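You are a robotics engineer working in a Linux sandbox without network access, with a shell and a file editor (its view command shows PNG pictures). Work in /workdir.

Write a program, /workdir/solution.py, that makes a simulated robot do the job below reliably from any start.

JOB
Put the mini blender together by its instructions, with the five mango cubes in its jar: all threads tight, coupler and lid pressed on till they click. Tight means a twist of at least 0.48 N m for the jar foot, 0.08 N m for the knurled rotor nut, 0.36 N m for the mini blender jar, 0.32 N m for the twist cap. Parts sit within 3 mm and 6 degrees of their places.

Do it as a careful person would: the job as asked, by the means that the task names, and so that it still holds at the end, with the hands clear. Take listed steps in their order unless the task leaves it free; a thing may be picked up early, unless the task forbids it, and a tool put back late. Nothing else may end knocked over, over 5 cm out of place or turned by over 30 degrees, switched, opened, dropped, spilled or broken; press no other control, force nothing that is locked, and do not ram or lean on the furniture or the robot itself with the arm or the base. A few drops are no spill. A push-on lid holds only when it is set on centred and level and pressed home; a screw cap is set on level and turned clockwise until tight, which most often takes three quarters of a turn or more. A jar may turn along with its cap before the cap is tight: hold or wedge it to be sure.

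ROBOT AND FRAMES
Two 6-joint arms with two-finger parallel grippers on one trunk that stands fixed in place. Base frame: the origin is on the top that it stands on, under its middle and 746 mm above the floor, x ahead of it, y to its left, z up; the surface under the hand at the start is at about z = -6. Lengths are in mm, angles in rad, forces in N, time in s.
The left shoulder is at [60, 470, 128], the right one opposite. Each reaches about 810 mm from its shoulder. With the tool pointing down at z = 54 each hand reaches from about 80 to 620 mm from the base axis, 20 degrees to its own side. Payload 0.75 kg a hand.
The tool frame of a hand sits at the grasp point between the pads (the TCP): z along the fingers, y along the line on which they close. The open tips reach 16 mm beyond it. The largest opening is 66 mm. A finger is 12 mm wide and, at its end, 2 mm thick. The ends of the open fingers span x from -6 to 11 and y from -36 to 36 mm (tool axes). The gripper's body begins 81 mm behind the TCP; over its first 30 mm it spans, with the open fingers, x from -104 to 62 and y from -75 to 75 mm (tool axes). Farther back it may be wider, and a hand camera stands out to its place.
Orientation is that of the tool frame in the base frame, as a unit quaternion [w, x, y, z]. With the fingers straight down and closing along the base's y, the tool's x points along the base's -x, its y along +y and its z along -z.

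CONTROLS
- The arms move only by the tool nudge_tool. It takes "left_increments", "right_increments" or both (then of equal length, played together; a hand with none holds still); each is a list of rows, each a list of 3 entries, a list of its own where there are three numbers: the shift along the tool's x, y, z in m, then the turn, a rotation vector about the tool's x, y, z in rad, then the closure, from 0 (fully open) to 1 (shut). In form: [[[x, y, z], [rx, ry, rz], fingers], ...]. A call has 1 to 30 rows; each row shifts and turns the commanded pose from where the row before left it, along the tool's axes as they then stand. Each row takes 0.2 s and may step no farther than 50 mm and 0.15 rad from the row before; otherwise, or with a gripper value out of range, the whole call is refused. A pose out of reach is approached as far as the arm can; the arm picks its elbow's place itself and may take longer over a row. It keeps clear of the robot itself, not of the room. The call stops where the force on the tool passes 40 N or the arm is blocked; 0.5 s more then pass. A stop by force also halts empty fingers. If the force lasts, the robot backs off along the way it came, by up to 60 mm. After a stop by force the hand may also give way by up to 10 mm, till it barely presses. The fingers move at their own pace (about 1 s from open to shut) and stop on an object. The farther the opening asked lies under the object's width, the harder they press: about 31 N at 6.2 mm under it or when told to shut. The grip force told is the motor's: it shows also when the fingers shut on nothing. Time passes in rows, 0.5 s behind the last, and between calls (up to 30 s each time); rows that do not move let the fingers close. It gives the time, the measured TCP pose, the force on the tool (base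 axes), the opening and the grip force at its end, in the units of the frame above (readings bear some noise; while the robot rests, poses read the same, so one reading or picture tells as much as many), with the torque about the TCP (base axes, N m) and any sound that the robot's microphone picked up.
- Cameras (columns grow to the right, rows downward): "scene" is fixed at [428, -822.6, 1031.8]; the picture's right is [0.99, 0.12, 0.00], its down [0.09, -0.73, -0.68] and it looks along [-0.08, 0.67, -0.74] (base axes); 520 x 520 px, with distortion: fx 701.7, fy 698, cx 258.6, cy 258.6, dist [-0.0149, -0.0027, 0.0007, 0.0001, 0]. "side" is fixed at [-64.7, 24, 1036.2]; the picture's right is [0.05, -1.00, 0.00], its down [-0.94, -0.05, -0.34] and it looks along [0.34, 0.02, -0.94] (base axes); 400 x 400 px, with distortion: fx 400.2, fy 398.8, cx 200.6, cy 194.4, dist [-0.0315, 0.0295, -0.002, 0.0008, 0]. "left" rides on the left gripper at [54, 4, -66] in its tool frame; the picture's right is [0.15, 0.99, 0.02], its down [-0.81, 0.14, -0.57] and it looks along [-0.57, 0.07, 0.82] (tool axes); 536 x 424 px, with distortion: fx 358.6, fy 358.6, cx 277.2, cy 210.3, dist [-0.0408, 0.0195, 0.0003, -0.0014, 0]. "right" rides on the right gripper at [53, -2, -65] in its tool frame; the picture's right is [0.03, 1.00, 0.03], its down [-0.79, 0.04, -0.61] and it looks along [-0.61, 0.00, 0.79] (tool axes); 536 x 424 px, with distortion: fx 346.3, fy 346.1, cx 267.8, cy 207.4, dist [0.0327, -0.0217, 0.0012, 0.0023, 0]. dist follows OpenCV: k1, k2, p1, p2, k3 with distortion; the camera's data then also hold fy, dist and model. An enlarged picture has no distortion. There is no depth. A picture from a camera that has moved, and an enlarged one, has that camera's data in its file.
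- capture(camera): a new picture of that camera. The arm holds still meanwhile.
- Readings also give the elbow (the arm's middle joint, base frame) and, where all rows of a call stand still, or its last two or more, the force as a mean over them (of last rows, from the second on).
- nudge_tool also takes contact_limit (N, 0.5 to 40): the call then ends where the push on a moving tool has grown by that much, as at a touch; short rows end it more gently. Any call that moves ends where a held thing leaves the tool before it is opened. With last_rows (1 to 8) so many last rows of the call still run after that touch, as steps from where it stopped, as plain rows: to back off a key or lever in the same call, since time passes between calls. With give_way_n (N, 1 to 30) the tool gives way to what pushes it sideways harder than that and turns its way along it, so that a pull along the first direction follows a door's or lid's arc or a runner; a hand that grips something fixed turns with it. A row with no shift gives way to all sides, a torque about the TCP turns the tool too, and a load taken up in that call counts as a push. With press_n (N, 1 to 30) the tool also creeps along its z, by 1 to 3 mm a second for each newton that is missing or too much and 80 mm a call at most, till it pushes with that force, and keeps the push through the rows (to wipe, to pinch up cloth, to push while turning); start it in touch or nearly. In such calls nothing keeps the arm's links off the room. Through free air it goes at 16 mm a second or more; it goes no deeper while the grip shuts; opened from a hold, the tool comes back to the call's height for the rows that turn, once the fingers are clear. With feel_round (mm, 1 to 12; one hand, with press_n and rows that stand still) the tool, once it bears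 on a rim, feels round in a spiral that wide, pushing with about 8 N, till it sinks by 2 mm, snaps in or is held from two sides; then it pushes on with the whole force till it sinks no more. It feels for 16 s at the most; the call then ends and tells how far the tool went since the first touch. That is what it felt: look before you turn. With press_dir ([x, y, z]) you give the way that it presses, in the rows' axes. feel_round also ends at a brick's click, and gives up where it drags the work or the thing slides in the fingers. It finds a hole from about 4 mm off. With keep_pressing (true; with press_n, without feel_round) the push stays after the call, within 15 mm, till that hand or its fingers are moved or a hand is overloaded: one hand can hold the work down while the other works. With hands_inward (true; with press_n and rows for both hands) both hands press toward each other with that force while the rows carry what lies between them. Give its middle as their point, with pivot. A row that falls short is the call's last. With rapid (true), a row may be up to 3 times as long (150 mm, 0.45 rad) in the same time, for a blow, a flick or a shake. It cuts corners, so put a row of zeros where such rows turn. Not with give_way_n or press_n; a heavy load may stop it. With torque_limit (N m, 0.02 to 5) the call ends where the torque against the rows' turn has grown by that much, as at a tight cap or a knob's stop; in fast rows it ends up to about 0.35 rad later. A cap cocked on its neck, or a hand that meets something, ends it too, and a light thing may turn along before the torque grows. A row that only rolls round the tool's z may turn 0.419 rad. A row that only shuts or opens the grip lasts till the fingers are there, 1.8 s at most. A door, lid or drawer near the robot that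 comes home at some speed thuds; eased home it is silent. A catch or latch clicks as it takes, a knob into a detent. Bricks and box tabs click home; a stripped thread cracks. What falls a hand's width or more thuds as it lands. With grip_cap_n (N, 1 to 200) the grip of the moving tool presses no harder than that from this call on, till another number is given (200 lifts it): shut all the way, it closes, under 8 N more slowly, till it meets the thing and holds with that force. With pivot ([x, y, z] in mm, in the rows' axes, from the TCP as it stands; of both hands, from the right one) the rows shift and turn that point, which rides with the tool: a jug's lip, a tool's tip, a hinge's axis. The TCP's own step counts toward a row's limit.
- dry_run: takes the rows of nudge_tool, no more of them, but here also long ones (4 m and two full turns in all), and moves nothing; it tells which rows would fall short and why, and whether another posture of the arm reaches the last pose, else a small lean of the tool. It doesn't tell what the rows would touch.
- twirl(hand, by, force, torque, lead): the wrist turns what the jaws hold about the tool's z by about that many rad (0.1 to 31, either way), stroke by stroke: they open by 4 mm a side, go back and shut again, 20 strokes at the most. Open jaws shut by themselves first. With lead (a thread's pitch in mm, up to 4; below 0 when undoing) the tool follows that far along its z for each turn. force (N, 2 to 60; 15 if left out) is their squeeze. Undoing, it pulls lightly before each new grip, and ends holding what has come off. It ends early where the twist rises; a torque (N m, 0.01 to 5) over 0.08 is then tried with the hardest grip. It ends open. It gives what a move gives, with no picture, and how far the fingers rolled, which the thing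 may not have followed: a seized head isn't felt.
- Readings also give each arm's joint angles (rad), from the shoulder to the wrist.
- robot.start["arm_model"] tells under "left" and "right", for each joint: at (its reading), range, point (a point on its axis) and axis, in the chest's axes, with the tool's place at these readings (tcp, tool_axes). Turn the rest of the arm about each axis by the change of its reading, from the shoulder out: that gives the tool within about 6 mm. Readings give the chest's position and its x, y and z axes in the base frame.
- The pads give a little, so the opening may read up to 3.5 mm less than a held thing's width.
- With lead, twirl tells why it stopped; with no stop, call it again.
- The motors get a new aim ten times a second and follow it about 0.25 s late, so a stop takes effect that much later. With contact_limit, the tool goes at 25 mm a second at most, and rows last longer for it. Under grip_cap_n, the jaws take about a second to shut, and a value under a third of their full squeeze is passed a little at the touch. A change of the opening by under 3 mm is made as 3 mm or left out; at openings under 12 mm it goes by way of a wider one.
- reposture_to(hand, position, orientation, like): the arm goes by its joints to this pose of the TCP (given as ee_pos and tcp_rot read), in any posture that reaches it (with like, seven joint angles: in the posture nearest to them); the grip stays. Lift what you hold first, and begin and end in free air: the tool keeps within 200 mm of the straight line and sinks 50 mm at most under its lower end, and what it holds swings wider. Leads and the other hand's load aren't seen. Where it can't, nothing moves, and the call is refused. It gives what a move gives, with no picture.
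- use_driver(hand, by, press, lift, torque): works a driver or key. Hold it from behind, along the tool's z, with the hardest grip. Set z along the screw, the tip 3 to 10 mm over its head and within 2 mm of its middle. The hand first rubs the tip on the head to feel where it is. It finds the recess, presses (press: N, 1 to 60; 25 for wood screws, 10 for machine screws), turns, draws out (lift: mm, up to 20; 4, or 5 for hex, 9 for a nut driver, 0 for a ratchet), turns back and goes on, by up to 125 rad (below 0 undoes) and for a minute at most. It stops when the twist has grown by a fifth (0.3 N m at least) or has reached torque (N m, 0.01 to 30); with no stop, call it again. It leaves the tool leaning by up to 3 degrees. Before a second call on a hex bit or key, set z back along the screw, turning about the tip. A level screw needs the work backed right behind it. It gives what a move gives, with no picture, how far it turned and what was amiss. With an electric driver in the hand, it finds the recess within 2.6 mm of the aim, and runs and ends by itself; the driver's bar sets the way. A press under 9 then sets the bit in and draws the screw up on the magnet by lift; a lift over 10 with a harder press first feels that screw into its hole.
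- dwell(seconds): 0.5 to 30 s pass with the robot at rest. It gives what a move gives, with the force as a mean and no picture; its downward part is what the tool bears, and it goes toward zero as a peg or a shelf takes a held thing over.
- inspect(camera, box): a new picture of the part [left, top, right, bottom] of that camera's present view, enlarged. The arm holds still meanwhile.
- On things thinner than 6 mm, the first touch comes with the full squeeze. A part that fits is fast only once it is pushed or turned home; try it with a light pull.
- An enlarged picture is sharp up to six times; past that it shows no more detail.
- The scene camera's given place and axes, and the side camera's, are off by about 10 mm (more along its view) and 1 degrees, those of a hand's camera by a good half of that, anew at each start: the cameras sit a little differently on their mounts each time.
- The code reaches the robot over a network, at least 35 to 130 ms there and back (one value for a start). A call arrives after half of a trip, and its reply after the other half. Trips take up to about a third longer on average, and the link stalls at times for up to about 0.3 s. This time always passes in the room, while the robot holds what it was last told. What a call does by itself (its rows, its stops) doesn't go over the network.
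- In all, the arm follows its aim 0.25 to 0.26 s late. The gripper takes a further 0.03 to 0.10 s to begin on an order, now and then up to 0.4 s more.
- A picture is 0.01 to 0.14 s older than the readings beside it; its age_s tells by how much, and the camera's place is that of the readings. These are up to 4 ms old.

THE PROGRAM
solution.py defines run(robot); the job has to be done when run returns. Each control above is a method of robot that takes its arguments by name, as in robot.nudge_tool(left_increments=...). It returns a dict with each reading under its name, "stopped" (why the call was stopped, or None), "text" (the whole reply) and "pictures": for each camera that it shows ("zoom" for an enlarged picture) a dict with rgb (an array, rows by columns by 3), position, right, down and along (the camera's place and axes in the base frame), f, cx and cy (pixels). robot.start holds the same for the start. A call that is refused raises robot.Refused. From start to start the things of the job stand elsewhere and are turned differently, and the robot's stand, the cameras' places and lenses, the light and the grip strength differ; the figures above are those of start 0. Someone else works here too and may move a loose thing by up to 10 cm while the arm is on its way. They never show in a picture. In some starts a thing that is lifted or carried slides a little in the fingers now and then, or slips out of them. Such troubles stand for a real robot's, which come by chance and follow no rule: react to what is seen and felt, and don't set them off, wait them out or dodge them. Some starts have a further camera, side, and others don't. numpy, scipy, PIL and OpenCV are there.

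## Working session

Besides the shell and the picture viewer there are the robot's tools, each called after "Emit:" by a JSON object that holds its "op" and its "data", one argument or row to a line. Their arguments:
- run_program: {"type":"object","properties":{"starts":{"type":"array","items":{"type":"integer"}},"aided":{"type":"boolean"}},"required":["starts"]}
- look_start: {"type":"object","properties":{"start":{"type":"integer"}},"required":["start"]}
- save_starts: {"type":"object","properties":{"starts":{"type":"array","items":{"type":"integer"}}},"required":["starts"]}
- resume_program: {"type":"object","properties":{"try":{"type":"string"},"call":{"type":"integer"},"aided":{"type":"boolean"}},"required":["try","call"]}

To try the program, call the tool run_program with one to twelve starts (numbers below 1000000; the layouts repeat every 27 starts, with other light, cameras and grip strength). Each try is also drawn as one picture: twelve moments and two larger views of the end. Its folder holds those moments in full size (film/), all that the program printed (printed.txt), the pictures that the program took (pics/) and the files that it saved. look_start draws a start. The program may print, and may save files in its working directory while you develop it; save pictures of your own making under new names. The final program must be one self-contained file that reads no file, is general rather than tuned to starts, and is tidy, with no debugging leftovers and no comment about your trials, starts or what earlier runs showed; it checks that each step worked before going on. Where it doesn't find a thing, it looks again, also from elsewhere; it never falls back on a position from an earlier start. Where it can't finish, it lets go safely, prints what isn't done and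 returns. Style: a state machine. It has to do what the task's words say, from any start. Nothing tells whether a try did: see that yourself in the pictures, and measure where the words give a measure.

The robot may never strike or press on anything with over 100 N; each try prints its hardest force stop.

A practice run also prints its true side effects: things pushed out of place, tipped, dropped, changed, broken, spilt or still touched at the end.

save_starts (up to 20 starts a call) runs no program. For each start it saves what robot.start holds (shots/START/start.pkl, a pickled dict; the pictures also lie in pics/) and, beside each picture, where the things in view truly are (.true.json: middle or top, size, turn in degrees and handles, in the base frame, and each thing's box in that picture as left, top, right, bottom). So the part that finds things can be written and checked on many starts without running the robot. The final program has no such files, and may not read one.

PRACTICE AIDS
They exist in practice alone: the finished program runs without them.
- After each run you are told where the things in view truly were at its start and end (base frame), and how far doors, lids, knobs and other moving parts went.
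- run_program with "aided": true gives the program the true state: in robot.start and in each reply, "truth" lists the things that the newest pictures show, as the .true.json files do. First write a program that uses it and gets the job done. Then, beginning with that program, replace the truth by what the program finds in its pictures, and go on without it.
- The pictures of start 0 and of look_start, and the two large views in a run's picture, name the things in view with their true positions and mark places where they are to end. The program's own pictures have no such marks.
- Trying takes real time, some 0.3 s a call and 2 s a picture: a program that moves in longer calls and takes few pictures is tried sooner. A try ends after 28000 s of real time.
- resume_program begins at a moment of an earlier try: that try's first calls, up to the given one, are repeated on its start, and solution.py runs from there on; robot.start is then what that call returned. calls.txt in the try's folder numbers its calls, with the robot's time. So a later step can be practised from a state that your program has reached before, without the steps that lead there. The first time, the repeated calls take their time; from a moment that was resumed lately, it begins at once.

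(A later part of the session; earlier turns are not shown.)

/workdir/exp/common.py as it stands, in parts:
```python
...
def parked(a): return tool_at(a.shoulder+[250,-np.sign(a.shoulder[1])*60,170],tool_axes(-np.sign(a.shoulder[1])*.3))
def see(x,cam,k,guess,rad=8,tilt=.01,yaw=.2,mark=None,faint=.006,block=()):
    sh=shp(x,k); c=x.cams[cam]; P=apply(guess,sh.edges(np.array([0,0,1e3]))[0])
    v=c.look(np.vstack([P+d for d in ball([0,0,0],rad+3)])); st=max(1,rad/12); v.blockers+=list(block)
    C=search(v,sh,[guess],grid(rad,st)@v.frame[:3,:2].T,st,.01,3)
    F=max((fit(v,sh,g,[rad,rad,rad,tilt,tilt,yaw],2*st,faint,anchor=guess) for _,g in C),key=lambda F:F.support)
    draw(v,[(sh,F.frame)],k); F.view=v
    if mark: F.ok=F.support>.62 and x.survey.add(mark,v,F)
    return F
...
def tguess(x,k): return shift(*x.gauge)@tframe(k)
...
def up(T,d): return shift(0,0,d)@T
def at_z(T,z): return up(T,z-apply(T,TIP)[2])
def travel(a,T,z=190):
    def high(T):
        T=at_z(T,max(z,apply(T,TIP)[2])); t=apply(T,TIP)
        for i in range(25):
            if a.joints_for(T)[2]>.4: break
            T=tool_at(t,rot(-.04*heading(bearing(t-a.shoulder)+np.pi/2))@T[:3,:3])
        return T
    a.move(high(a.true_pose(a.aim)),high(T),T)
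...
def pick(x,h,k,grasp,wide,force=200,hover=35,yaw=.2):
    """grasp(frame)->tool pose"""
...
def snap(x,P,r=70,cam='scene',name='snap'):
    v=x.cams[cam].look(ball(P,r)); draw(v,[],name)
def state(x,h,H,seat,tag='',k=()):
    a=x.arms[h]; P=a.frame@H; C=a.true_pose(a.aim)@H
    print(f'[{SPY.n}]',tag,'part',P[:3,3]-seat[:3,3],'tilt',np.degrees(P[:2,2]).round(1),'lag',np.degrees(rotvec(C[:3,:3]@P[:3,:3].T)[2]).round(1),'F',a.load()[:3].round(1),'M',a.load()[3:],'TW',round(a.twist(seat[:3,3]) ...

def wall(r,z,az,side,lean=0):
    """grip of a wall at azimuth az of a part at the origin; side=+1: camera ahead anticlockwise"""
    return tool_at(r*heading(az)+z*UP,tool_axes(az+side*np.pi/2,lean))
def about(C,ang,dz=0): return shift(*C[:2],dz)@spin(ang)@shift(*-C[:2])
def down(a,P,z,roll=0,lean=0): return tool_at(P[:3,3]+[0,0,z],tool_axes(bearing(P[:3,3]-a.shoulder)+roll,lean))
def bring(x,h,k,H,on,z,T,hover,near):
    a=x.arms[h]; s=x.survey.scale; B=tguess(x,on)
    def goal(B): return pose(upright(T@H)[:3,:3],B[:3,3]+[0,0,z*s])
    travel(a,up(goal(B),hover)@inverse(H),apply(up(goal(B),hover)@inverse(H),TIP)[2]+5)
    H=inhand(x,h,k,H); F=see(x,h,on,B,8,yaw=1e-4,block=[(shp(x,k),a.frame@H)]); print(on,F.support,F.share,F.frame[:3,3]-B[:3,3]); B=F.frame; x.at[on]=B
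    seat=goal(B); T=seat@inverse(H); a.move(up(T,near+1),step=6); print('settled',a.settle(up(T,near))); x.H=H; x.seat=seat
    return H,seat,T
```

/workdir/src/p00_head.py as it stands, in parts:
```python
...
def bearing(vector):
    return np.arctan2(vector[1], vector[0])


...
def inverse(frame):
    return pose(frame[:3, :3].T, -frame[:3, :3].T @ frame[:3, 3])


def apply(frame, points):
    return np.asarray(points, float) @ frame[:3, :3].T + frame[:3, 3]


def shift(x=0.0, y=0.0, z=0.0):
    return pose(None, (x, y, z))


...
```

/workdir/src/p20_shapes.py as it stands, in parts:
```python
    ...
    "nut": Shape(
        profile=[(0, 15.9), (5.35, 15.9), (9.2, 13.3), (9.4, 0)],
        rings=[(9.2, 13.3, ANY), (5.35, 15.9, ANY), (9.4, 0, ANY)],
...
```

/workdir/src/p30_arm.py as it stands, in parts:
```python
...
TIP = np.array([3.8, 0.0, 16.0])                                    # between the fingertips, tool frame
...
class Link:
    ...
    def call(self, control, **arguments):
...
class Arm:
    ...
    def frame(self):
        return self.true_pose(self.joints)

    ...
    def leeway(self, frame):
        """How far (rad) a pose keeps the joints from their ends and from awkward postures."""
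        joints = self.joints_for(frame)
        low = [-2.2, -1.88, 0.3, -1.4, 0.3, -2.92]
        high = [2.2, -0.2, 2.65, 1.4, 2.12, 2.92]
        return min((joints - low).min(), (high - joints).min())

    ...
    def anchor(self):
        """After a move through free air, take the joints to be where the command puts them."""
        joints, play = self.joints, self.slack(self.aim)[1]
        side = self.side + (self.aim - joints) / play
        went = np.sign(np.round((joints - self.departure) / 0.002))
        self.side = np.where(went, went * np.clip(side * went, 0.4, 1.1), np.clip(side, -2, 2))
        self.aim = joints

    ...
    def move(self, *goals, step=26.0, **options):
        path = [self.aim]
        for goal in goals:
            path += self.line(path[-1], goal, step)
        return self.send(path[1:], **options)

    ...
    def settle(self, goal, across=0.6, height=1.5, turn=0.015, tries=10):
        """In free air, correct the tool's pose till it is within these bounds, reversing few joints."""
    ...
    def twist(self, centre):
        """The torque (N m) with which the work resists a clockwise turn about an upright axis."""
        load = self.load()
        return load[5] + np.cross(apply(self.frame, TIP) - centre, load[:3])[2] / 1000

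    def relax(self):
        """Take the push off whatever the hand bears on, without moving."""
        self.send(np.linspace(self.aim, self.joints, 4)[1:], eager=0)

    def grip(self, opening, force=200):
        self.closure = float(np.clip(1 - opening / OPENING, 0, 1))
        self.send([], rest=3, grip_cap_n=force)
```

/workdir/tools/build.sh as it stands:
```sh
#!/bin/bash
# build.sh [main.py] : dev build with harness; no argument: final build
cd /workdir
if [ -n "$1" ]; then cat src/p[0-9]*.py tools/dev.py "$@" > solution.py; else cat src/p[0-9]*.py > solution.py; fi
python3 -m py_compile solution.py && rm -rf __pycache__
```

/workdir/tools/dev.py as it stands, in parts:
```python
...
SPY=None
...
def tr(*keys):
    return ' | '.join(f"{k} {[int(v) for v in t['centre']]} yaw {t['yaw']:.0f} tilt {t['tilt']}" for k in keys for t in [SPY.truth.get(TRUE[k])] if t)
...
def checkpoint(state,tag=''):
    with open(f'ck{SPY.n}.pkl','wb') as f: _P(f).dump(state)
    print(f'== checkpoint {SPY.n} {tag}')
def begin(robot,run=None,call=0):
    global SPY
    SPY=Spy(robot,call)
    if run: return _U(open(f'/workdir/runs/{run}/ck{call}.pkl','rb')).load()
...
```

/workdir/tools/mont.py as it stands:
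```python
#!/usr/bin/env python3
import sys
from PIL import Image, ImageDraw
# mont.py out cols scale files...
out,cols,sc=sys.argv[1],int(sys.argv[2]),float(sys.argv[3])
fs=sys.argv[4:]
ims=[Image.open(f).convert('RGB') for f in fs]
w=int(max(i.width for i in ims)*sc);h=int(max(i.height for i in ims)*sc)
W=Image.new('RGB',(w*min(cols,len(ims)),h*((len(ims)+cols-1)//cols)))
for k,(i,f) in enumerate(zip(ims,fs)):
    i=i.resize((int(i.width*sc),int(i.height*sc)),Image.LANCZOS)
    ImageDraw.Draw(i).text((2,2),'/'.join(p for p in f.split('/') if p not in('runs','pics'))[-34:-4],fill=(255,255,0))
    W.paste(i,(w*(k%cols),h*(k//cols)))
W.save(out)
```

View /tmp/a.png

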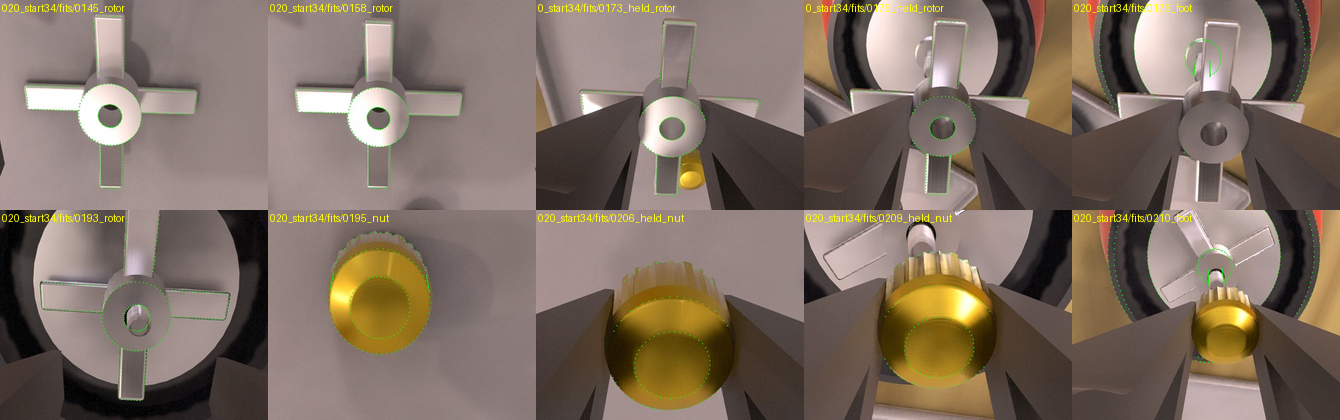

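```bash
cd /workdir
python3 - <<'E'
s=open('src/p20_shapes.py').read()
s=s.replace("(9.2, 13.3","(8.9, 13.3").replace("(9.4, 0","(9.1, 0").replace("9.2, 13.3","8.9, 13.3").replace("5.35, 15.9","5.2, 15.9")
open('src/p20_shapes.py','w').write(s)
E
cat > exp/e12.py <<'E'
def run(robot):
    x=begin(robot,'020_start34',193); h='left'; a=x.arms[h]; s=x.survey.scale
    H=pick(x,h,'nut',lambda P:down(a,P,4),34,yaw=1e-4)
    H,seat,T=bring(x,h,'nut',H,'foot',41,down(a,tguess(x,'foot'),0,2.7),35,14); checkpoint(x,'nut over'); C=seat[:3,3]
    for d in (10,7,4,1,-2,-5):
        a.move(up(T,d),step=2); state(x,h,H,seat,d,['nut'])
    checkpoint(x,'nut on')
    for t in range(30,301,30): a.move(about(C,-np.radians(t),-7)@T); state(x,h,H,seat,t,['nut','rotor'])
    checkpoint(x,'nut turned')
E
tools/build.sh exp/common.py exp/e12.py
```

```text
(no output)
```

Emit:
{"op": "resume_program", "data": {
  "try": "020_start34",
  "call": 193,
  "aided": true
}}

```text
start 34: the program ran to its end; ended at 350 s after 35 calls; force stops 0; side effects: mb nut is still touched; picture: runs/021_start34/film.png
truly, at the start (base frame, mm): mini blender base middle [294.0, -11.0, 39.0], turned 177.0 degrees; four-winged rotor middle [276.0, 337.0, 2.0], turned 75.0 degrees; sealing ring middle [427.0, 283.0, 20.0], turned 52.0 degrees; mango cube middle [159.0, -295.0, 12.0], turned 159.0 degrees; mango cube middle [176.0, -244.0, 12.0], turned -73.0 degrees; mango cube middle [216.0, -302.0, 12.0], turned 142.0 degrees; mango cube middle [225.0, -244.0, 12.0], turned -2.0 degrees; mango cube middle [54.0, -276.0, 1.0], turned -156.0 degrees; drive coupler middle [250.0, 180.0, 2.0], turned -131.0 degrees; jar foot middle [408.0, 184.0, 19.0], turned -74.0 degrees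; knurled rotor nut middle [263.0, 254.0, 2.0], turned -76.0 degrees; mini blender jar middle [354.0, -190.0, 60.0], turned 122.0 degrees; mini blender lid middle [209.0, -168.0, 10.0], turned 120.0 degrees; twist cap middle [342.0, -320.0, 8.0], turned 164.0 degrees; mini blender leaflet middle [547.0, -38.0, 114.0], turned -99.0 degrees; blender jar tray middle [263.0, -228.0, -3.0], turned -95.0 degrees
truly, at the end (base frame, mm): mini blender base middle [289.0, -9.0, 39.0], turned 154.0 degrees; four-winged rotor middle [289.0, -10.0, 111.0], turned 110.0 degrees; sealing ring middle [427.0, 283.0, 20.0], turned 52.0 degrees; mango cube middle [159.0, -295.0, 12.0], turned 159.0 degrees; mango cube middle [176.0, -244.0, 12.0], turned -73.0 degrees; mango cube middle [216.0, -302.0, 12.0], turned 142.0 degrees; mango cube middle [225.0, -244.0, 12.0], turned -2.0 degrees; mango cube middle [54.0, -276.0, 1.0], turned -156.0 degrees; jar foot middle [289.0, -9.0, 101.0], turned 148.0 degrees; knurled rotor nut middle [289.0, -9.0, 133.0], turned 128.0 degrees; mini blender jar middle [354.0, -190.0, 60.0], turned 122.0 degrees; mini blender lid middle [209.0, -168.0, 10.0], turned 120.0 degrees; twist cap middle [342.0, -320.0, 8.0], turned 164.0 degrees; mini blender leaflet middle [547.0, -38.0, 114.0], turned -99.0 degrees; blender jar tray middle [263.0, -228.0, -3.0], turned -95.0 degrees; blender parts tray middle [341.0, 243.0, 4.0], turned -103.0 degrees
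.1] lag -0.0 F [-0.5  0.6 -1.8] M [ 0.04 -0.02  0.03] TW 0.03 o 17.3 nut [289, -9, 133] yaw 67 tilt 0
[216] 1 part [-0.35  0.12  5.78] tilt [0.  0.1] lag -0.0 F [-0.5  1.   2.3] M [ 0.05  0.01 -0.01] TW -0.01 o 17.3 nut [289, -9, 133] yaw 67 tilt 0
[217] -2 part [-0.28  0.11  5.71] tilt [-0.1  0.4] lag -0.0 F [-0.6  0.7  3.9] M [ 0.05 -0.   -0.04] TW -0.04 o 17.3 nut [289, -9, 133] yaw 67 tilt 0
[218] -5 part [-0.29  0.06  5.71] tilt [-0.1  0.5] lag 0.0 F [-1.2  0.7  6.7] M [ 0.14 -0.2  -0.03] TW -0.03 o 17.3 nut [289, -9, 133] yaw 67 tilt 0
== checkpoint 218 nut on
[219] 30 part [-0.24 -0.02  5.3 ] tilt [-0.3  0.6] lag -0.7 F [-0.4  1.  11.8] M [-0.09  0.08  0.03] TW 0.03 o 17.3 nut [289, -9, 133] yaw 38 tilt 0 | rotor [289, -10, 111] yaw 110 tilt 0
[220] 60 part [ 0.02 -0.21  5.26] tilt [-0.3  0.6] lag -0.5 F [ 0.2 -0.3 10.6] M [-0.08  0.05  0.03] TW 0.03 o 17.3 nut [289, -9, 133] yaw 8 tilt 0 | rotor [289, -10, 111] yaw 110 tilt 0
[221] 90 part [-0.33 -0.04  5.1 ] tilt [-0.4  0.5] lag -0.4 F [ 0.7 -0.  13.9] M [-0.14  0.16 -0.01] TW -0.01 o 17.3 nut [289, -10, 133] yaw -22 tilt 0 | rotor [289, -10, 111] yaw 110 tilt 0
[222] 120 part [-0.22 -0.31  5.09] tilt [-0.2  0.6] lag -0.3 F [-1.1  1.3 12.4] M [-0.01  0.   -0.03] TW -0.03 o 17.3 nut [289, -10, 133] yaw -52 tilt 0 | rotor [289, -10, 111] yaw 110 tilt 0
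[223] 150 part [-0.33 -0.4   4.84] tilt [-0.4  1.1] lag -0.6 F [-0.6  0.9  1. ] M [0.01 0.   0.04] TW 0.04 o 17.3 nut [289, -9, 133] yaw -82 tilt 0 | rotor [289, -10, 111] yaw 110 tilt 0
[224] 180 part [-0.4  -0.61  4.77] tilt [-0.2  1. ] lag -0.4 F [0.2 0.2 3.2] M [-0.02  0.08 -0.02] TW -0.02 o 17.3 nut [289, -9, 133] yaw -112 tilt 0 | rotor [289, -10, 111] yaw 110 tilt 0
[225] 210 part [-0.58 -0.51  4.57] tilt [-0.4  0.8] lag -0.7 F [ 0.4 -0.8  4. ] M [-0.02  0.04  0.03] TW 0.03 o 17.3 nut [289, -9, 133] yaw -141 tilt 0 | rotor [289, -10, 111] yaw 110 tilt 0
[226] 240 part [-0.34 -0.5   4.36] tilt [-0.4  0.5] lag -0.7 F [ 0.4 -0.8  3.8] M [ 0.03 -0.06  0.08] TW 0.08 o 17.3 nut [289, -10, 133] yaw -171 tilt 0 | rotor [289, -10, 111] yaw 110 tilt 0
[227] 270 part [-0.6  -0.33  4.28] tilt [-0.3  0.8] lag -0.7 F [ 0.6 -0.5  4.3] M [ 0.05 -0.1   0.06] TW 0.06 o 17.3 nut [289, -9, 133] yaw 159 tilt 0 | rotor [289, -10, 111] yaw 110 tilt 0
[228] 300 part [-0.67  0.02  4.37] tilt [-0.3  0.8] lag -0.4 F [ 0.7 -0.7 -2. ] M [-0.03 -0.03 -0.01] TW -0.01 o 17.3 nut [289, -9, 133] yaw 128 tilt 0 | rotor [289, -10, 111] yaw 110 tilt 0
== checkpoint 228 nut turned
```

```bash
cd /workdir && head -12 runs/021_start34/printed.txt
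```

```text
pick nut sup 0.82 [-6.04  0.71 -0.62] leeway 0.5
  miss [ 0.21  0.33 -0.61]
  gripped 17.5 33.4 [ 0.11  0.43 -0.61]
  held nut sup 0.91 moved [ 0.1  -0.22 -0.34] [ 1.21 -0.34  0.05] open 17.5
  held nut sup 0.93 moved [0.27 0.14 0.21] [-0.61  1.12 -0.01] open 17.3
foot 0.7861233602481356 0.5112107623318386 [-2.5  -0.7   1.53]
settled True
== checkpoint 212 nut over
[213] 10 part [-1.11  0.11  8.75] tilt [ 0.2 -0.3] lag -0.1 F [ 0.6  0.6 -3.3] M [-0.05  0.22  0.01] TW 0.01 o 17.3 nut [288, -9, 137] yaw 66 tilt 1
[214] 7 part [-0.37  0.2   5.86] tilt [ 0.1 -0.2] lag -0.2 F [-0.7  0.3 -2.6] M [ 0.09 -0.04  0.  ] TW 0.0 o 17.3 nut [289, -9, 134] yaw 67 tilt 0
[215] 4 part [-0.35  0.17  5.78] tilt [ 0.  -0.1] lag -0.0 F [-0.5  0.6 -1.8] M [ 0.04 -0.02  0.03] TW 0.03 o 17.3 nut [289, -9, 133] yaw 67 tilt 0
[216] 1 part [-0.35  0.12  5.78] tilt [0.  0.1] lag -0.0 F [-0.5  1.   2.3] M [ 0.05  0.01 -0.01] TW -0.01 o 17.3 nut [289, -9, 133] yaw 67 tilt 0
```

```bash
cd /workdir && cat > exp/e13.py <<'E'
def run(robot):
    x=begin(robot,'021_start34',228); h='left'; a=x.arms[h]; s=x.survey.scale; H,seat=x.H,x.seat; C=seat[:3,3]
    a.relax()
    for i in range(3):
        r=x.link.call('twirl',hand=h,by=20,force=15,torque=.1,lead=1); a.aim=a.joints
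        print([l for l in r['text'].split('\n') if not l.startswith(('left','right','chest','head','truth','stops'))]); state(x,h,H,seat,i,['nut','rotor','base'])
        if r['stopped']: break
    snap(x,C,40,'left')
E
tools/build.sh exp/common.py exp/e13.py
```

```text
(no output)
```

Emit:
{"op": "resume_program", "data": {
  "try": "021_start34",
  "call": 228,
  "aided": true
}}

```text
start 34: the program ran to its end; ended at 387 s after 3 calls; force stops 0; side effects: mb rotor is still touched; mb nut is still touched; picture: runs/022_start34/film.png
truly, at the start (base frame, mm): mini blender base middle [294.0, -11.0, 39.0], turned 177.0 degrees; four-winged rotor middle [276.0, 337.0, 2.0], turned 75.0 degrees; sealing ring middle [427.0, 283.0, 20.0], turned 52.0 degrees; mango cube middle [159.0, -295.0, 12.0], turned 159.0 degrees; mango cube middle [176.0, -244.0, 12.0], turned -73.0 degrees; mango cube middle [216.0, -302.0, 12.0], turned 142.0 degrees; mango cube middle [225.0, -244.0, 12.0], turned -2.0 degrees; mango cube middle [54.0, -276.0, 1.0], turned -156.0 degrees; drive coupler middle [250.0, 180.0, 2.0], turned -131.0 degrees; jar foot middle [408.0, 184.0, 19.0], turned -74.0 degrees; knurled rotor nut middle [263.0, 254.0, 2.0], turned -76.0 degrees; mini blender jar middle [354.0, -190.0, 60.0], turned 122.0 degrees; mini blender lid middle [209.0, -168.0, 10.0], turned 120.0 degrees; twist cap middle [342.0, -320.0, 8.0], turned 164.0 degrees; mini blender leaflet middle [547.0, -38.0, 114.0], turned -99.0 degrees; blender jar tray middle [263.0, -228.0, -3.0], turned -95.0 degrees
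truly, at the end (base frame, mm): mini blender base middle [289.0, -10.0, 39.0], turned 154.0 degrees; four-winged rotor middle [288.0, -10.0, 111.0], turned 108.0 degrees; sealing ring middle [427.0, 283.0, 20.0], turned 52.0 degrees; mango cube middle [159.0, -295.0, 12.0], turned 159.0 degrees; mango cube middle [176.0, -244.0, 12.0], turned -73.0 degrees; mango cube middle [216.0, -302.0, 12.0], turned 142.0 degrees; mango cube middle [225.0, -244.0, 12.0], turned -2.0 degrees; mango cube middle [54.0, -276.0, 1.0], turned -156.0 degrees; jar foot middle [289.0, -10.0, 101.0], turned 148.0 degrees; knurled rotor nut middle [289.0, -10.0, 133.0], turned 127.0 degrees; mini blender jar middle [354.0, -190.0, 60.0], turned 122.0 degrees; mini blender lid middle [209.0, -168.0, 10.0], turned 120.0 degrees; twist cap middle [342.0, -320.0, 8.0], turned 164.0 degrees; blender jar tray middle [263.0, -228.0, -3.0], turned -95.0 degrees; mini blender leaflet middle [547.0, -38.0, 114.0], turned -99.0 degrees; blender parts tray middle [341.0, 243.0, 4.0], turned -103.0 degrees
   [230] twirl: the arm has no room for the strokes {'fingers rolled': 0.052, 'strokes': 3}
['time_s: 386.7', 'fingers rolled: 0.052', 'strokes: 3', 'stopped: the arm has no room for the strokes']
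[230] 0 part [ -1.39   0.62 -12.69] tilt [-0.8  0.6] lag 0.0 F [-0.2  0.7 -0.4] M [-0.05  0.11 -0.01] TW -0.01 o 16.6 nut [289, -10, 133] yaw 127 tilt 0 | rotor [288, -10, 111] yaw 108 tilt 1 | base [289, -10, 39] yaw 154 tilt 0
```

```bash
cd /workdir
cat > exp/e13.py <<'E'
def run(robot):
    x=begin(robot,'021_start34',228); h='left'; a=x.arms[h]; s=x.survey.scale; H,seat=x.H,x.seat; C=seat[:3,3]
    for i in range(8):
        a.relax(); z=apply(a.frame,TIP)[2]; zp=(a.frame@H)[2,3]; a.grip(28); a.anchor()
        T=at_z(down(a,seat,0,2.8),z); a.move(up(T,3)); n=SPY.n; a.settle(T,1,1,.03); n=SPY.n-n; a.grip(0); H=inverse(a.frame)@shift(*C[:2],zp); T=a.frame
        checkpoint(x,f'settle {n}')
        for t in range(20,321,20):
            a.move(about(C,-np.radians(t),-2)@T)
            if t==320 or a.twist(C)>.09 or abs(a.aim-a.joints)[5]>.015: state(x,h,H,seat,t,['nut','rotor']); n+=100
            if n>1200: return
E
tools/build.sh exp/common.py exp/e13.py
```

```text
(no output)
```

Emit:
{"op": "resume_program", "data": {
  "try": "021_start34",
  "call": 228,
  "aided": true
}}

```text
start 34: the program ran to its end; ended at 753 s after 221 calls; force stops 1, the hardest at 45 N; side effects: mb nut is still touched; picture: runs/023_start34/film.png
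truly, at the start (base frame, mm): mini blender base middle [294.0, -11.0, 39.0], turned 177.0 degrees; four-winged rotor middle [276.0, 337.0, 2.0], turned 75.0 degrees; sealing ring middle [427.0, 283.0, 20.0], turned 52.0 degrees; mango cube middle [159.0, -295.0, 12.0], turned 159.0 degrees; mango cube middle [176.0, -244.0, 12.0], turned -73.0 degrees; mango cube middle [216.0, -302.0, 12.0], turned 142.0 degrees; mango cube middle [225.0, -244.0, 12.0], turned -2.0 degrees; mango cube middle [54.0, -276.0, 1.0], turned -156.0 degrees; drive coupler middle [250.0, 180.0, 2.0], turned -131.0 degrees; jar foot middle [408.0, 184.0, 19.0], turned -74.0 degrees; knurled rotor nut middle [263.0, 254.0, 2.0], turned -76.0 degrees; mini blender jar middle [354.0, -190.0, 60.0], turned 122.0 degrees; mini blender lid middle [209.0, -168.0, 10.0], turned 120.0 degrees; twist cap middle [342.0, -320.0, 8.0], turned 164.0 degrees; mini blender leaflet middle [547.0, -38.0, 114.0], turned -99.0 degrees; blender jar tray middle [263.0, -228.0, -3.0], turned -95.0 degrees
truly, at the end (base frame, mm): mini blender base middle [279.0, -5.0, 40.0], turned 122.0 degrees; four-winged rotor middle [277.0, -2.0, 113.0], turned 83.0 degrees; sealing ring middle [427.0, 283.0, 20.0], turned 52.0 degrees; mango cube middle [159.0, -295.0, 12.0], turned 159.0 degrees; mango cube middle [176.0, -244.0, 12.0], turned -73.0 degrees; mango cube middle [216.0, -302.0, 12.0], turned 142.0 degrees; mango cube middle [225.0, -244.0, 12.0], turned -2.0 degrees; mango cube middle [54.0, -276.0, 1.0], turned -156.0 degrees; jar foot middle [278.0, -3.0, 103.0], turned 117.0 degrees; knurled rotor nut middle [277.0, -3.0, 129.0], turned -88.0 degrees; mini blender jar middle [354.0, -190.0, 60.0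], turned 122.0 degrees; mini blender lid middle [209.0, -168.0, 10.0], turned 120.0 degrees; twist cap middle [342.0, -320.0, 8.0], turned 164.0 degrees; blender jar tray middle [263.0, -228.0, -3.0], turned -95.0 degrees; mini blender leaflet middle [547.0, -38.0, 114.0], turned -99.0 degrees; blender parts tray middle [341.0, 243.0, 4.0], turned -103.0 degrees
or [288, -12, 112] yaw 105 tilt 1
[335] 320 part [2.1 2.3 1.3] tilt [-0.2 -0.3] lag -0.3 F [ 1.1 -0.3  1.6] M [-0.11  0.26  0.07] TW 0.07 o 17.5 nut [289, -11, 130] yaw -16 tilt 1 | rotor [289, -11, 112] yaw 102 tilt 1
== checkpoint 345 settle 4
[361] 320 part [4.94 2.21 0.7 ] tilt [-0.3 -0. ] lag -0.5 F [ 1.4 -0.1 -7.1] M [-0.01  0.09  0.03] TW 0.03 o 17.3 nut [293, -9, 129] yaw 25 tilt 0 | rotor [293, -9, 111] yaw 96 tilt 0
== checkpoint 370 settle 3
[386] 320 part [-3.62 -2.42  0.17] tilt [0.1 0.3] lag 0.0 F [ 0.2 -0.6  3.1] M [-0.08  0.07  0.04] TW 0.04 o 17.3 nut [288, -9, 128] yaw 68 tilt 0 | rotor [288, -9, 111] yaw 92 tilt 0
== checkpoint 401 settle 9
[408] 140 part [-2.18 -0.6  -0.26] tilt [0.1 0.1] lag -0.6 F [-1.   1.   1.2] M [-0.    0.02  0.12] TW 0.12 o 17.3 nut [288, -9, 127] yaw -67 tilt 0 | rotor [288, -9, 111] yaw 92 tilt 0
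[409] 160 part [-2.07 -0.81 -0.42] tilt [-0.1  0.1] lag -1.4 F [-0.4  0.6  1.2] M [0.03 0.04 0.25] TW 0.25 o 17.6 nut [288, -9, 127] yaw -75 tilt 0 | rotor [288, -9, 111] yaw 92 tilt 0
[410] 180 part [-2.33 -0.47 -0.5 ] tilt [-0.1  0.1] lag -0.1 F [-0.1 -1.4 -0.4] M [ 0.08 -0.15  0.16] TW 0.16 o 17.8 nut [288, -9, 127] yaw -75 tilt 0 | rotor [288, -9, 111] yaw 92 tilt 0
[411] 200 part [-3.04 -1.46 -0.19] tilt [0.1 0.3] lag -1.2 F [-1.3 -0.8 -1.7] M [ 0.19 -0.33  0.26] TW 0.26 o 17.3 nut [288, -9, 127] yaw -75 tilt 0 | rotor [288, -9, 111] yaw 92 tilt 0
[412] 220 part [-4.1  -2.08 -0.4 ] tilt [-0.   0.3] lag -1.0 F [ 0.7 -1.2 -1.6] M [ 0.06 -0.05  0.22] TW 0.22 o 17.8 nut [289, -8, 127] yaw -81 tilt 0 | rotor [289, -8, 111] yaw 86 tilt 0
[413] 240 part [-8.13 -2.09 -0.49] tilt [ 0.4 -0.1] lag 0.4 F [-0.7 -1.7 -1.8] M [ 0.09 -0.26  0.09] TW 0.1 o 16.6 nut [289, -8, 127] yaw -81 tilt 0 | rotor [288, -8, 111] yaw 86 tilt 0
   [414] nudge_tool: stopped in row 4 (left hand): the held thing left the tool; the commanded pose is now the measured one 
[417] 320 part [-12.39  -5.81  -2.84] tilt [ 0.5 -0.1] lag 1.1 F [-2.4 -2.1 -1.4] M [ 0.27 -0.55  0.02] TW 0.03 o 0.0 nut [289, -8, 127] yaw -79 tilt 0 | rotor [289, -9, 111] yaw 86 tilt 0
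   [433] nudge_tool: stopped in row 2 (left hand): the force on the tool passed its limit at 45 N (the readings are from after the stop); the commanded pose is now the measured one 
== checkpoint 433 settle 10
[449] 320 part [-10.15  -9.4    6.02] tilt [-0.4  2.2] lag 0.7 F [-2.7 -2.9 -2.4] M [ 0.32 -0.54  0.03] TW 0.04 o 0.0 nut [277, -3, 129] yaw -88 tilt 2 | rotor [277, -2, 113] yaw 83 tilt 2
```

```bash
cd /workdir && head -8 runs/023_start34/printed.txt
```

```text
== checkpoint 238 settle 4
[254] 320 part [-0.44  0.15  3.93] tilt [-0.1  0.3] lag 0.0 F [ 0.2 -1.3 -3.7] M [-0.01  0.03  0.05] TW 0.05 o 17.9 nut [289, -9, 132] yaw -177 tilt 0 | rotor [289, -10, 111] yaw 110 tilt 0
== checkpoint 262 settle 2
[278] 320 part [-1.9  -0.19  3.53] tilt [ 0.2 -0. ] lag -0.1 F [ 0.6 -0.7 -6.3] M [ 0.07 -0.05  0.04] TW 0.04 o 17.9 nut [287, -10, 131] yaw -138 tilt 0 | rotor [288, -10, 111] yaw 107 tilt 0
== checkpoint 290 settle 6
[304] 280 part [-4.87  1.05  2.47] tilt [ 0.6 -0.3] lag 0.2 F [-0.3 -1.3 -1.8] M [ 0.11 -0.22  0.09] TW 0.09 o 17.6 nut [285, -10, 130] yaw -61 tilt 0 | rotor [286, -11, 111] yaw 105 tilt 0
[306] 320 part [-3.46  0.83  2.36] tilt [ 0.4 -0.3] lag 0.3 F [ 1.  -0.9 -0.7] M [-0.01  0.05  0.05] TW 0.05 o 17.6 nut [285, -10, 130] yaw -102 tilt 0 | rotor [285, -11, 111] yaw 105 tilt 0
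== checkpoint 319 settle 7
```

```bash
cd /workdir
cat > exp/e14.py <<'E'
def run(robot):
    x=begin(robot,'023_start34',401); h='left'; a=x.arms[h]; s=x.survey.scale; seat=x.seat; C=seat[:3,3]; T=a.frame
    a.move(about(C,-1.4,-6)@T,about(C,-2.8,-6)@T); a.relax(); a.grip(28); a.anchor(); a.move(up(T,50),step=6); checkpoint(x,'nut done')
    H=pick(x,h,'ring',lambda P:shift(*P[:3,3])@wall(33.2*s,-1.5,np.pi,1),18,yaw=1e-4); snap(x,a.frame[:3,3],70,'side'); print(tr('ring'))
    H,seat,T=bring(x,h,'ring',H,'foot',22.2,wall(33,0,bearing(C-a.shoulder)+np.pi,1),45,24); checkpoint(x,'ring over')
    for d in (20,17,14,11):
        a.move(up(T,d),step=2); state(x,h,H,seat,d,['ring','foot'])
    snap(x,C,60,'left'); snap(x,C,60,'side')
    a.relax(); a.grip(10); state(x,h,H,seat,d,['ring','foot']); a.move(up(T,60),step=6); see(x,h,'ring',seat,5); print(tr('ring','foot')); checkpoint(x,'ring on')
E
tools/build.sh exp/common.py exp/e14.py
```

```text
(no output)
```

Emit:
{"op": "resume_program", "data": {
  "try": "023_start34",
  "call": 401,
  "aided": true
}}

```text
start 34: the program ran to its end; ended at 735 s after 37 calls; force stops 0; side effects: none; picture: runs/024_start34/film.png
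truly, at the start (base frame, mm): mini blender base middle [294.0, -11.0, 39.0], turned 177.0 degrees; four-winged rotor middle [276.0, 337.0, 2.0], turned 75.0 degrees; sealing ring middle [427.0, 283.0, 20.0], turned 52.0 degrees; mango cube middle [159.0, -295.0, 12.0], turned 159.0 degrees; mango cube middle [176.0, -244.0, 12.0], turned -73.0 degrees; mango cube middle [216.0, -302.0, 12.0], turned 142.0 degrees; mango cube middle [225.0, -244.0, 12.0], turned -2.0 degrees; mango cube middle [54.0, -276.0, 1.0], turned -156.0 degrees; drive coupler middle [250.0, 180.0, 2.0], turned -131.0 degrees; jar foot middle [408.0, 184.0, 19.0], turned -74.0 degrees; knurled rotor nut middle [263.0, 254.0, 2.0], turned -76.0 degrees; mini blender jar middle [354.0, -190.0, 60.0], turned 122.0 degrees; mini blender lid middle [209.0, -168.0, 10.0], turned 120.0 degrees; twist cap middle [342.0, -320.0, 8.0], turned 164.0 degrees; mini blender leaflet middle [547.0, -38.0, 114.0], turned -99.0 degrees; blender jar tray middle [263.0, -228.0, -3.0], turned -95.0 degrees
truly, at the end (base frame, mm): mini blender base middle [286.0, -8.0, 39.0], turned 134.0 degrees; four-winged rotor middle [285.0, -8.0, 111.0], turned 83.0 degrees; sealing ring middle [286.0, -9.0, 102.0], turned -13.0 degrees; mango cube middle [159.0, -295.0, 12.0], turned 159.0 degrees; mango cube middle [176.0, -244.0, 12.0], turned -73.0 degrees; mango cube middle [216.0, -302.0, 12.0], turned 142.0 degrees; mango cube middle [225.0, -244.0, 12.0], turned -2.0 degrees; mango cube middle [54.0, -276.0, 1.0], turned -156.0 degrees; jar foot middle [286.0, -8.0, 101.0], turned 128.0 degrees; knurled rotor nut middle [286.0, -8.0, 127.0], turned -77.0 degrees; mini blender jar middle [354.0, -190.0,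 60.0], turned 122.0 degrees; mini blender lid middle [209.0, -168.0, 10.0], turned 120.0 degrees; twist cap middle [342.0, -320.0, 8.0], turned 164.0 degrees; mini blender leaflet middle [547.0, -38.0, 114.0], turned -99.0 degrees; blender parts tray middle [341.0, 243.0, 4.0], turned -103.0 degrees; blender jar tray middle [263.0, -228.0, -3.0], turned -95.0 degrees
== checkpoint 407 nut done
pick ring sup 0.8 [-6.4   1.52 -1.  ] leeway 0.67
  miss [-0.32 -0.21  0.78]
  gripped 5.7 33.0 [-0.56 -0.72  0.86]
  held ring sup 0.88 moved [-1.05 -0.47 -0.93] [-0.48  0.28  0.02] open 5.6
ring [426, 284, 68] yaw 50 tilt 1
  held ring sup 0.91 moved [ 0.01 -0.01 -0.16] [ 0.    0.36 -0.01] open 5.6
foot 0.7752146751175714 0.452431289640592 [-2.97  0.07  1.09]
settled True
== checkpoint 428 ring over
[429] 20 part [-1.59 -0.66 21.41] tilt [0.1 0. ] lag 0.2 F [-0.1  0.4  1.9] M [ 0.03 -0.09 -0.01] TW -0.01 o 5.6 ring [286, -10, 124] yaw -13 tilt 1 | foot [288, -9, 101] yaw 130 tilt 0
[430] 17 part [-1.5  -0.97 19.31] tilt [0.1 0. ] lag 0.2 F [-0.5  1.   2.6] M [ 0.05 -0.05 -0.03] TW -0.03 o 5.6 ring [287, -10, 122] yaw -13 tilt 1 | foot [288, -9, 101] yaw 130 tilt 0
[431] 14 part [-1.14 -1.8  15.66] tilt [0.1 0.1] lag 0.2 F [-0.3  0.6  3.5] M [ 0.06 -0.03 -0.02] TW -0.02 o 5.6 ring [287, -11, 118] yaw -13 tilt 1 | foot [288, -9, 101] yaw 130 tilt 0
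[432] 11 part [-1.02 -2.01 14.41] tilt [-0.   0.1] lag 0.2 F [-0.6  0.8  3.9] M [ 0.06 -0.08 -0.  ] TW 0.01 o 5.6 ring [287, -11, 117] yaw -13 tilt 1 | foot [288, -9, 101] yaw 130 tilt 0
[436] 11 part [-1.69 -2.49 13.67] tilt [0.1 0.2] lag -0.1 F [ 0.5 -0.9  0.9] M [-0.03 -0.05  0.03] TW 0.03 o 8.9 ring [285, -11, 116] yaw -15 tilt 2 | foot [286, -9, 101] yaw 128 tilt 0
ring [286, -9, 102] yaw -13 tilt 0 | foot [286, -8, 101] yaw 128 tilt 0
== checkpoint 438 ring on
```

```bash
cd /workdir && python3 tools/mont.py /tmp/a.png 4 0.6 runs/024_start34/fits/*
```

```text
(no output)
```

View /tmp/a.png

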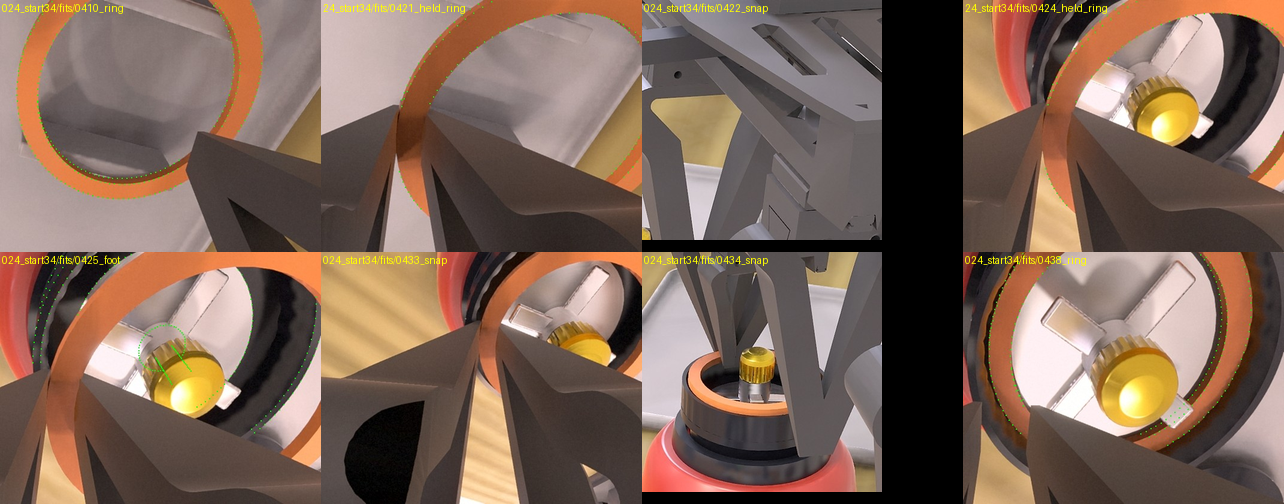

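```bash
cd /workdir
cat > exp/e15.py <<'E'
def run(robot):
    x=begin(robot,'024_start34',438); a=x.arms['left']; travel(a,parked(a)); h='right'; a=x.arms[h]; s=x.survey.scale
    C=tguess(x,'foot')[:3,3]; az=bearing(C-a.shoulder)
    H=pick(x,h,'jar',lambda P:shift(*P[:3,3])@wall(42.6*s,115*s,bearing(P[:3,3]-a.shoulder)+np.pi+.8,-1),20,yaw=1e-4,hover=60); snap(x,a.frame[:3,3],120,'scene'); print(tr('jar'))
    a.move(at_z(a.frame,265))
    H,seat,T=bring(x,h,'jar',H,'foot',26.2,wall(33,0,az+np.pi+.8,-1),42,16); checkpoint(x,'jar over'); C=seat[:3,3]
    for d in (12,9,6,3,0,-3,-6):
        a.move(up(T,d),step=2); state(x,h,H,seat,d,['jar','foot'])
    snap(x,C,60,'right'); snap(x,C,100,'side'); checkpoint(x,'jar on')
    for t in range(15,181,15):
        G=about(C,-np.radians(t),-8)@T
        if a.leeway(G)<0: break
        a.move(G); state(x,h,H,seat,t,['jar','base'])
        if a.twist(C)>.5: break
    checkpoint(x,'jar turned')
E
tools/build.sh exp/common.py exp/e15.py
```

```text
(no output)
```

Emit:
{"op": "resume_program", "data": {
  "try": "024_start34",
  "call": 438,
  "aided": true
}}

```text
start 34: the program ran to its end; ended at 799 s after 38 calls; force stops 0; side effects: mb jar is still touched; picture: runs/025_start34/film.png
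truly, at the start (base frame, mm): mini blender base middle [294.0, -11.0, 39.0], turned 177.0 degrees; four-winged rotor middle [276.0, 337.0, 2.0], turned 75.0 degrees; sealing ring middle [427.0, 283.0, 20.0], turned 52.0 degrees; mango cube middle [159.0, -295.0, 12.0], turned 159.0 degrees; mango cube middle [176.0, -244.0, 12.0], turned -73.0 degrees; mango cube middle [216.0, -302.0, 12.0], turned 142.0 degrees; mango cube middle [225.0, -244.0, 12.0], turned -2.0 degrees; mango cube middle [54.0, -276.0, 1.0], turned -156.0 degrees; drive coupler middle [250.0, 180.0, 2.0], turned -131.0 degrees; jar foot middle [408.0, 184.0, 19.0], turned -74.0 degrees; knurled rotor nut middle [263.0, 254.0, 2.0], turned -76.0 degrees; mini blender jar middle [354.0, -190.0, 60.0], turned 122.0 degrees; mini blender lid middle [209.0, -168.0, 10.0], turned 120.0 degrees; twist cap middle [342.0, -320.0, 8.0], turned 164.0 degrees; mini blender leaflet middle [547.0, -38.0, 114.0], turned -99.0 degrees; blender jar tray middle [263.0, -228.0, -3.0], turned -95.0 degrees
truly, at the end (base frame, mm): mini blender base middle [286.0, -8.0, 39.0], turned 134.0 degrees; four-winged rotor middle [285.0, -8.0, 111.0], turned 15.0 degrees; sealing ring middle [286.0, -9.0, 102.0], turned -13.0 degrees; mango cube middle [159.0, -295.0, 12.0], turned 159.0 degrees; mango cube middle [176.0, -244.0, 12.0], turned -73.0 degrees; mango cube middle [216.0, -302.0, 12.0], turned 142.0 degrees; mango cube middle [225.0, -244.0, 12.0], turned -2.0 degrees; mango cube middle [54.0, -276.0, 1.0], turned -156.0 degrees; jar foot middle [286.0, -8.0, 101.0], turned 128.0 degrees; knurled rotor nut middle [285.0, -8.0, 127.0], turned -77.0 degrees; mini blender jar middle [314.0, 6.0, 183.0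], turned 39.0 degrees; mini blender lid middle [209.0, -168.0, 10.0], turned 120.0 degrees; twist cap middle [342.0, -320.0, 8.0], turned 164.0 degrees; blender jar tray middle [263.0, -228.0, -3.0], turned -95.0 degrees; mini blender leaflet middle [547.0, -38.0, 114.0], turned -99.0 degrees; blender parts tray middle [341.0, 243.0, 4.0], turned -103.0 degrees
.1 jar [277, 15, 182] yaw 144 tilt 5 | foot [286, -8, 101] yaw 128 tilt 0
[462] 9 part [ 0.91  0.62 13.02] tilt [-0.5 -0.3] lag -0.4 F [-0.8 -0.7  1. ] M [-0.06 -0.03 -0.  ] TW -0.04 o 2.1 jar [277, 15, 182] yaw 144 tilt 5 | foot [286, -8, 101] yaw 128 tilt 0
[463] 6 part [ 1.3   0.52 12.83] tilt [-0.6 -0.5] lag -0.6 F [-0.4 -1.3  0.7] M [0.02 0.11 0.01] TW -0.02 o 2.1 jar [277, 14, 182] yaw 144 tilt 6 | foot [286, -8, 101] yaw 128 tilt 0
[464] 3 part [ 1.56  0.45 12.36] tilt [-0.6 -0.7] lag -0.5 F [-0.2 -1.7  2.7] M [0.08 0.22 0.01] TW -0.02 o 2.1 jar [277, 14, 182] yaw 144 tilt 6 | foot [286, -8, 101] yaw 128 tilt 0
[465] 0 part [ 2.11  0.94 12.48] tilt [-0.9 -1. ] lag -0.5 F [-1.5 -1.3  5.4] M [-0.09 -0.08  0.01] TW -0.07 o 2.1 jar [277, 14, 182] yaw 144 tilt 6 | foot [286, -8, 101] yaw 128 tilt 0
[466] -3 part [ 2.89  1.96 12.52] tilt [-1.1 -1.4] lag -0.5 F [-0.6 -1.8  7.4] M [0.05 0.16 0.02] TW -0.03 o 2.1 jar [277, 15, 182] yaw 144 tilt 6 | foot [286, -8, 101] yaw 128 tilt 0
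[467] -6 part [ 2.94  2.58 12.28] tilt [-1.2 -1.8] lag -0.4 F [-0.4 -1.6  8.4] M [0.07 0.2  0.05] TW 0.01 o 2.1 jar [277, 15, 182] yaw 144 tilt 6 | foot [286, -8, 101] yaw 128 tilt 0
== checkpoint 469 jar on
[470] 15 part [ 8.48  1.98 12.42] tilt [-1.5 -2.3] lag -0.4 F [ 1.6 -0.7  9.5] M [0.24 0.46 0.16] TW 0.22 o 2.1 jar [286, 16, 182] yaw 129 tilt 6 | base [286, -8, 39] yaw 134 tilt 0
[471] 30 part [10.75  0.34 12.27] tilt [-1.6 -2.1] lag 0.1 F [ 1.2 -2.   9.8] M [0.21 0.46 0.13] TW 0.18 o 2.1 jar [293, 16, 182] yaw 114 tilt 6 | base [286, -8, 39] yaw 134 tilt 0
[472] 45 part [ 8.65  0.32 11.78] tilt [-1.3 -1.7] lag 0.4 F [ 1.7 -0.9 15.2] M [0.3  0.53 0.11] TW 0.18 o 2.1 jar [297, 17, 182] yaw 99 tilt 5 | base [286, -8, 39] yaw 134 tilt 0
[473] 60 part [ 6.73  2.37 10.97] tilt [-1.3 -1.7] lag -0.1 F [ 2.   0.1 13.8] M [0.28 0.48 0.15] TW 0.21 o 2.2 jar [300, 19, 183] yaw 84 tilt 5 | base [286, -8, 39] yaw 134 tilt 0
[474] 75 part [ 6.72  2.94 11.07] tilt [-1.2 -1.9] lag -0.4 F [ 1.8  0.5 13.8] M [0.19 0.32 0.09] TW 0.12 o 2.2 jar [305, 16, 183] yaw 69 tilt 4 | base [286, -8, 39] yaw 134 tilt 0
[475] 90 part [ 7.44  2.55 10.69] tilt [-1.3 -2. ] lag -0.0 F [ 1.5 -0.3 12.7] M [0.15 0.28 0.11] TW 0.14 o 2.2 jar [310, 12, 183] yaw 54 tilt 4 | base [286, -8, 39] yaw 134 tilt 0
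[476] 105 part [ 6.73  3.21 10.11] tilt [-1.2 -2.1] lag -0.2 F [ 2.6  0.1 14.4] M [0.09 0.18 0.07] TW 0.08 o 2.5 jar [314, 6, 183] yaw 39 tilt 5 | base [286, -8, 39] yaw 134 tilt 0
== checkpoint 476 jar turned
```

```bash
cd /workdir && head -16 runs/025_start34/printed.txt; python3 tools/mont.py /tmp/a.png 4 0.6 runs/025_start34/fits/*
```

```text
pick jar sup 0.64 [-0.39  1.3   0.  ] leeway 0.49
  miss [0.04 0.51 0.66]
  gripped 2.2 32.6 [-0.03  0.57  0.82]
  held jar sup 0.54 moved [-0.5   2.56  4.57] [-0.52 -0.43  0.  ] open 2.1
jar [353, -192, 104] yaw 121 tilt 2
  held jar sup 0.58 moved [-3.63  3.84 -0.81] [-1.18 -1.6  -0.03] open 2.1
foot 0.3461896066751546 0.7703549060542797 [-1.76  6.16 -0.78]
settled True
== checkpoint 460 jar over
[461] 12 part [ 0.49  0.99 13.2 ] tilt [-0.3 -0.1] lag -0.1 F [-0.2 -0.8 -3.4] M [-0.01  0.07  0.04] TW 0.02 o 2.1 jar [277, 15, 182] yaw 144 tilt 5 | foot [286, -8, 101] yaw 128 tilt 0
[462] 9 part [ 0.91  0.62 13.02] tilt [-0.5 -0.3] lag -0.4 F [-0.8 -0.7  1. ] M [-0.06 -0.03 -0.  ] TW -0.04 o 2.1 jar [277, 15, 182] yaw 144 tilt 5 | foot [286, -8, 101] yaw 128 tilt 0
[463] 6 part [ 1.3   0.52 12.83] tilt [-0.6 -0.5] lag -0.6 F [-0.4 -1.3  0.7] M [0.02 0.11 0.01] TW -0.02 o 2.1 jar [277, 14, 182] yaw 144 tilt 6 | foot [286, -8, 101] yaw 128 tilt 0
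[464] 3 part [ 1.56  0.45 12.36] tilt [-0.6 -0.7] lag -0.5 F [-0.2 -1.7  2.7] M [0.08 0.22 0.01] TW -0.02 o 2.1 jar [277, 14, 182] yaw 144 tilt 6 | foot [286, -8, 101] yaw 128 tilt 0
[465] 0 part [ 2.11  0.94 12.48] tilt [-0.9 -1. ] lag -0.5 F [-1.5 -1.3  5.4] M [-0.09 -0.08  0.01] TW -0.07 o 2.1 jar [277, 14, 182] yaw 144 tilt 6 | foot [286, -8, 101] yaw 128 tilt 0
[466] -3 part [ 2.89  1.96 12.52] tilt [-1.1 -1.4] lag -0.5 F [-0.6 -1.8  7.4] M [0.05 0.16 0.02] TW -0.03 o 2.1 jar [277, 15, 182] yaw 144 tilt 6 | foot [286, -8, 101] yaw 128 tilt 0
[467] -6 part [ 2.94  2.58 12.28] tilt [-1.2 -1.8] lag -0.4 F [-0.4 -1.6  8.4] M [0.07 0.2  0.05] TW 0.01 o 2.1 jar [277, 15, 182] yaw 144 tilt 6 | foot [286, -8, 101] yaw 128 tilt 0
```

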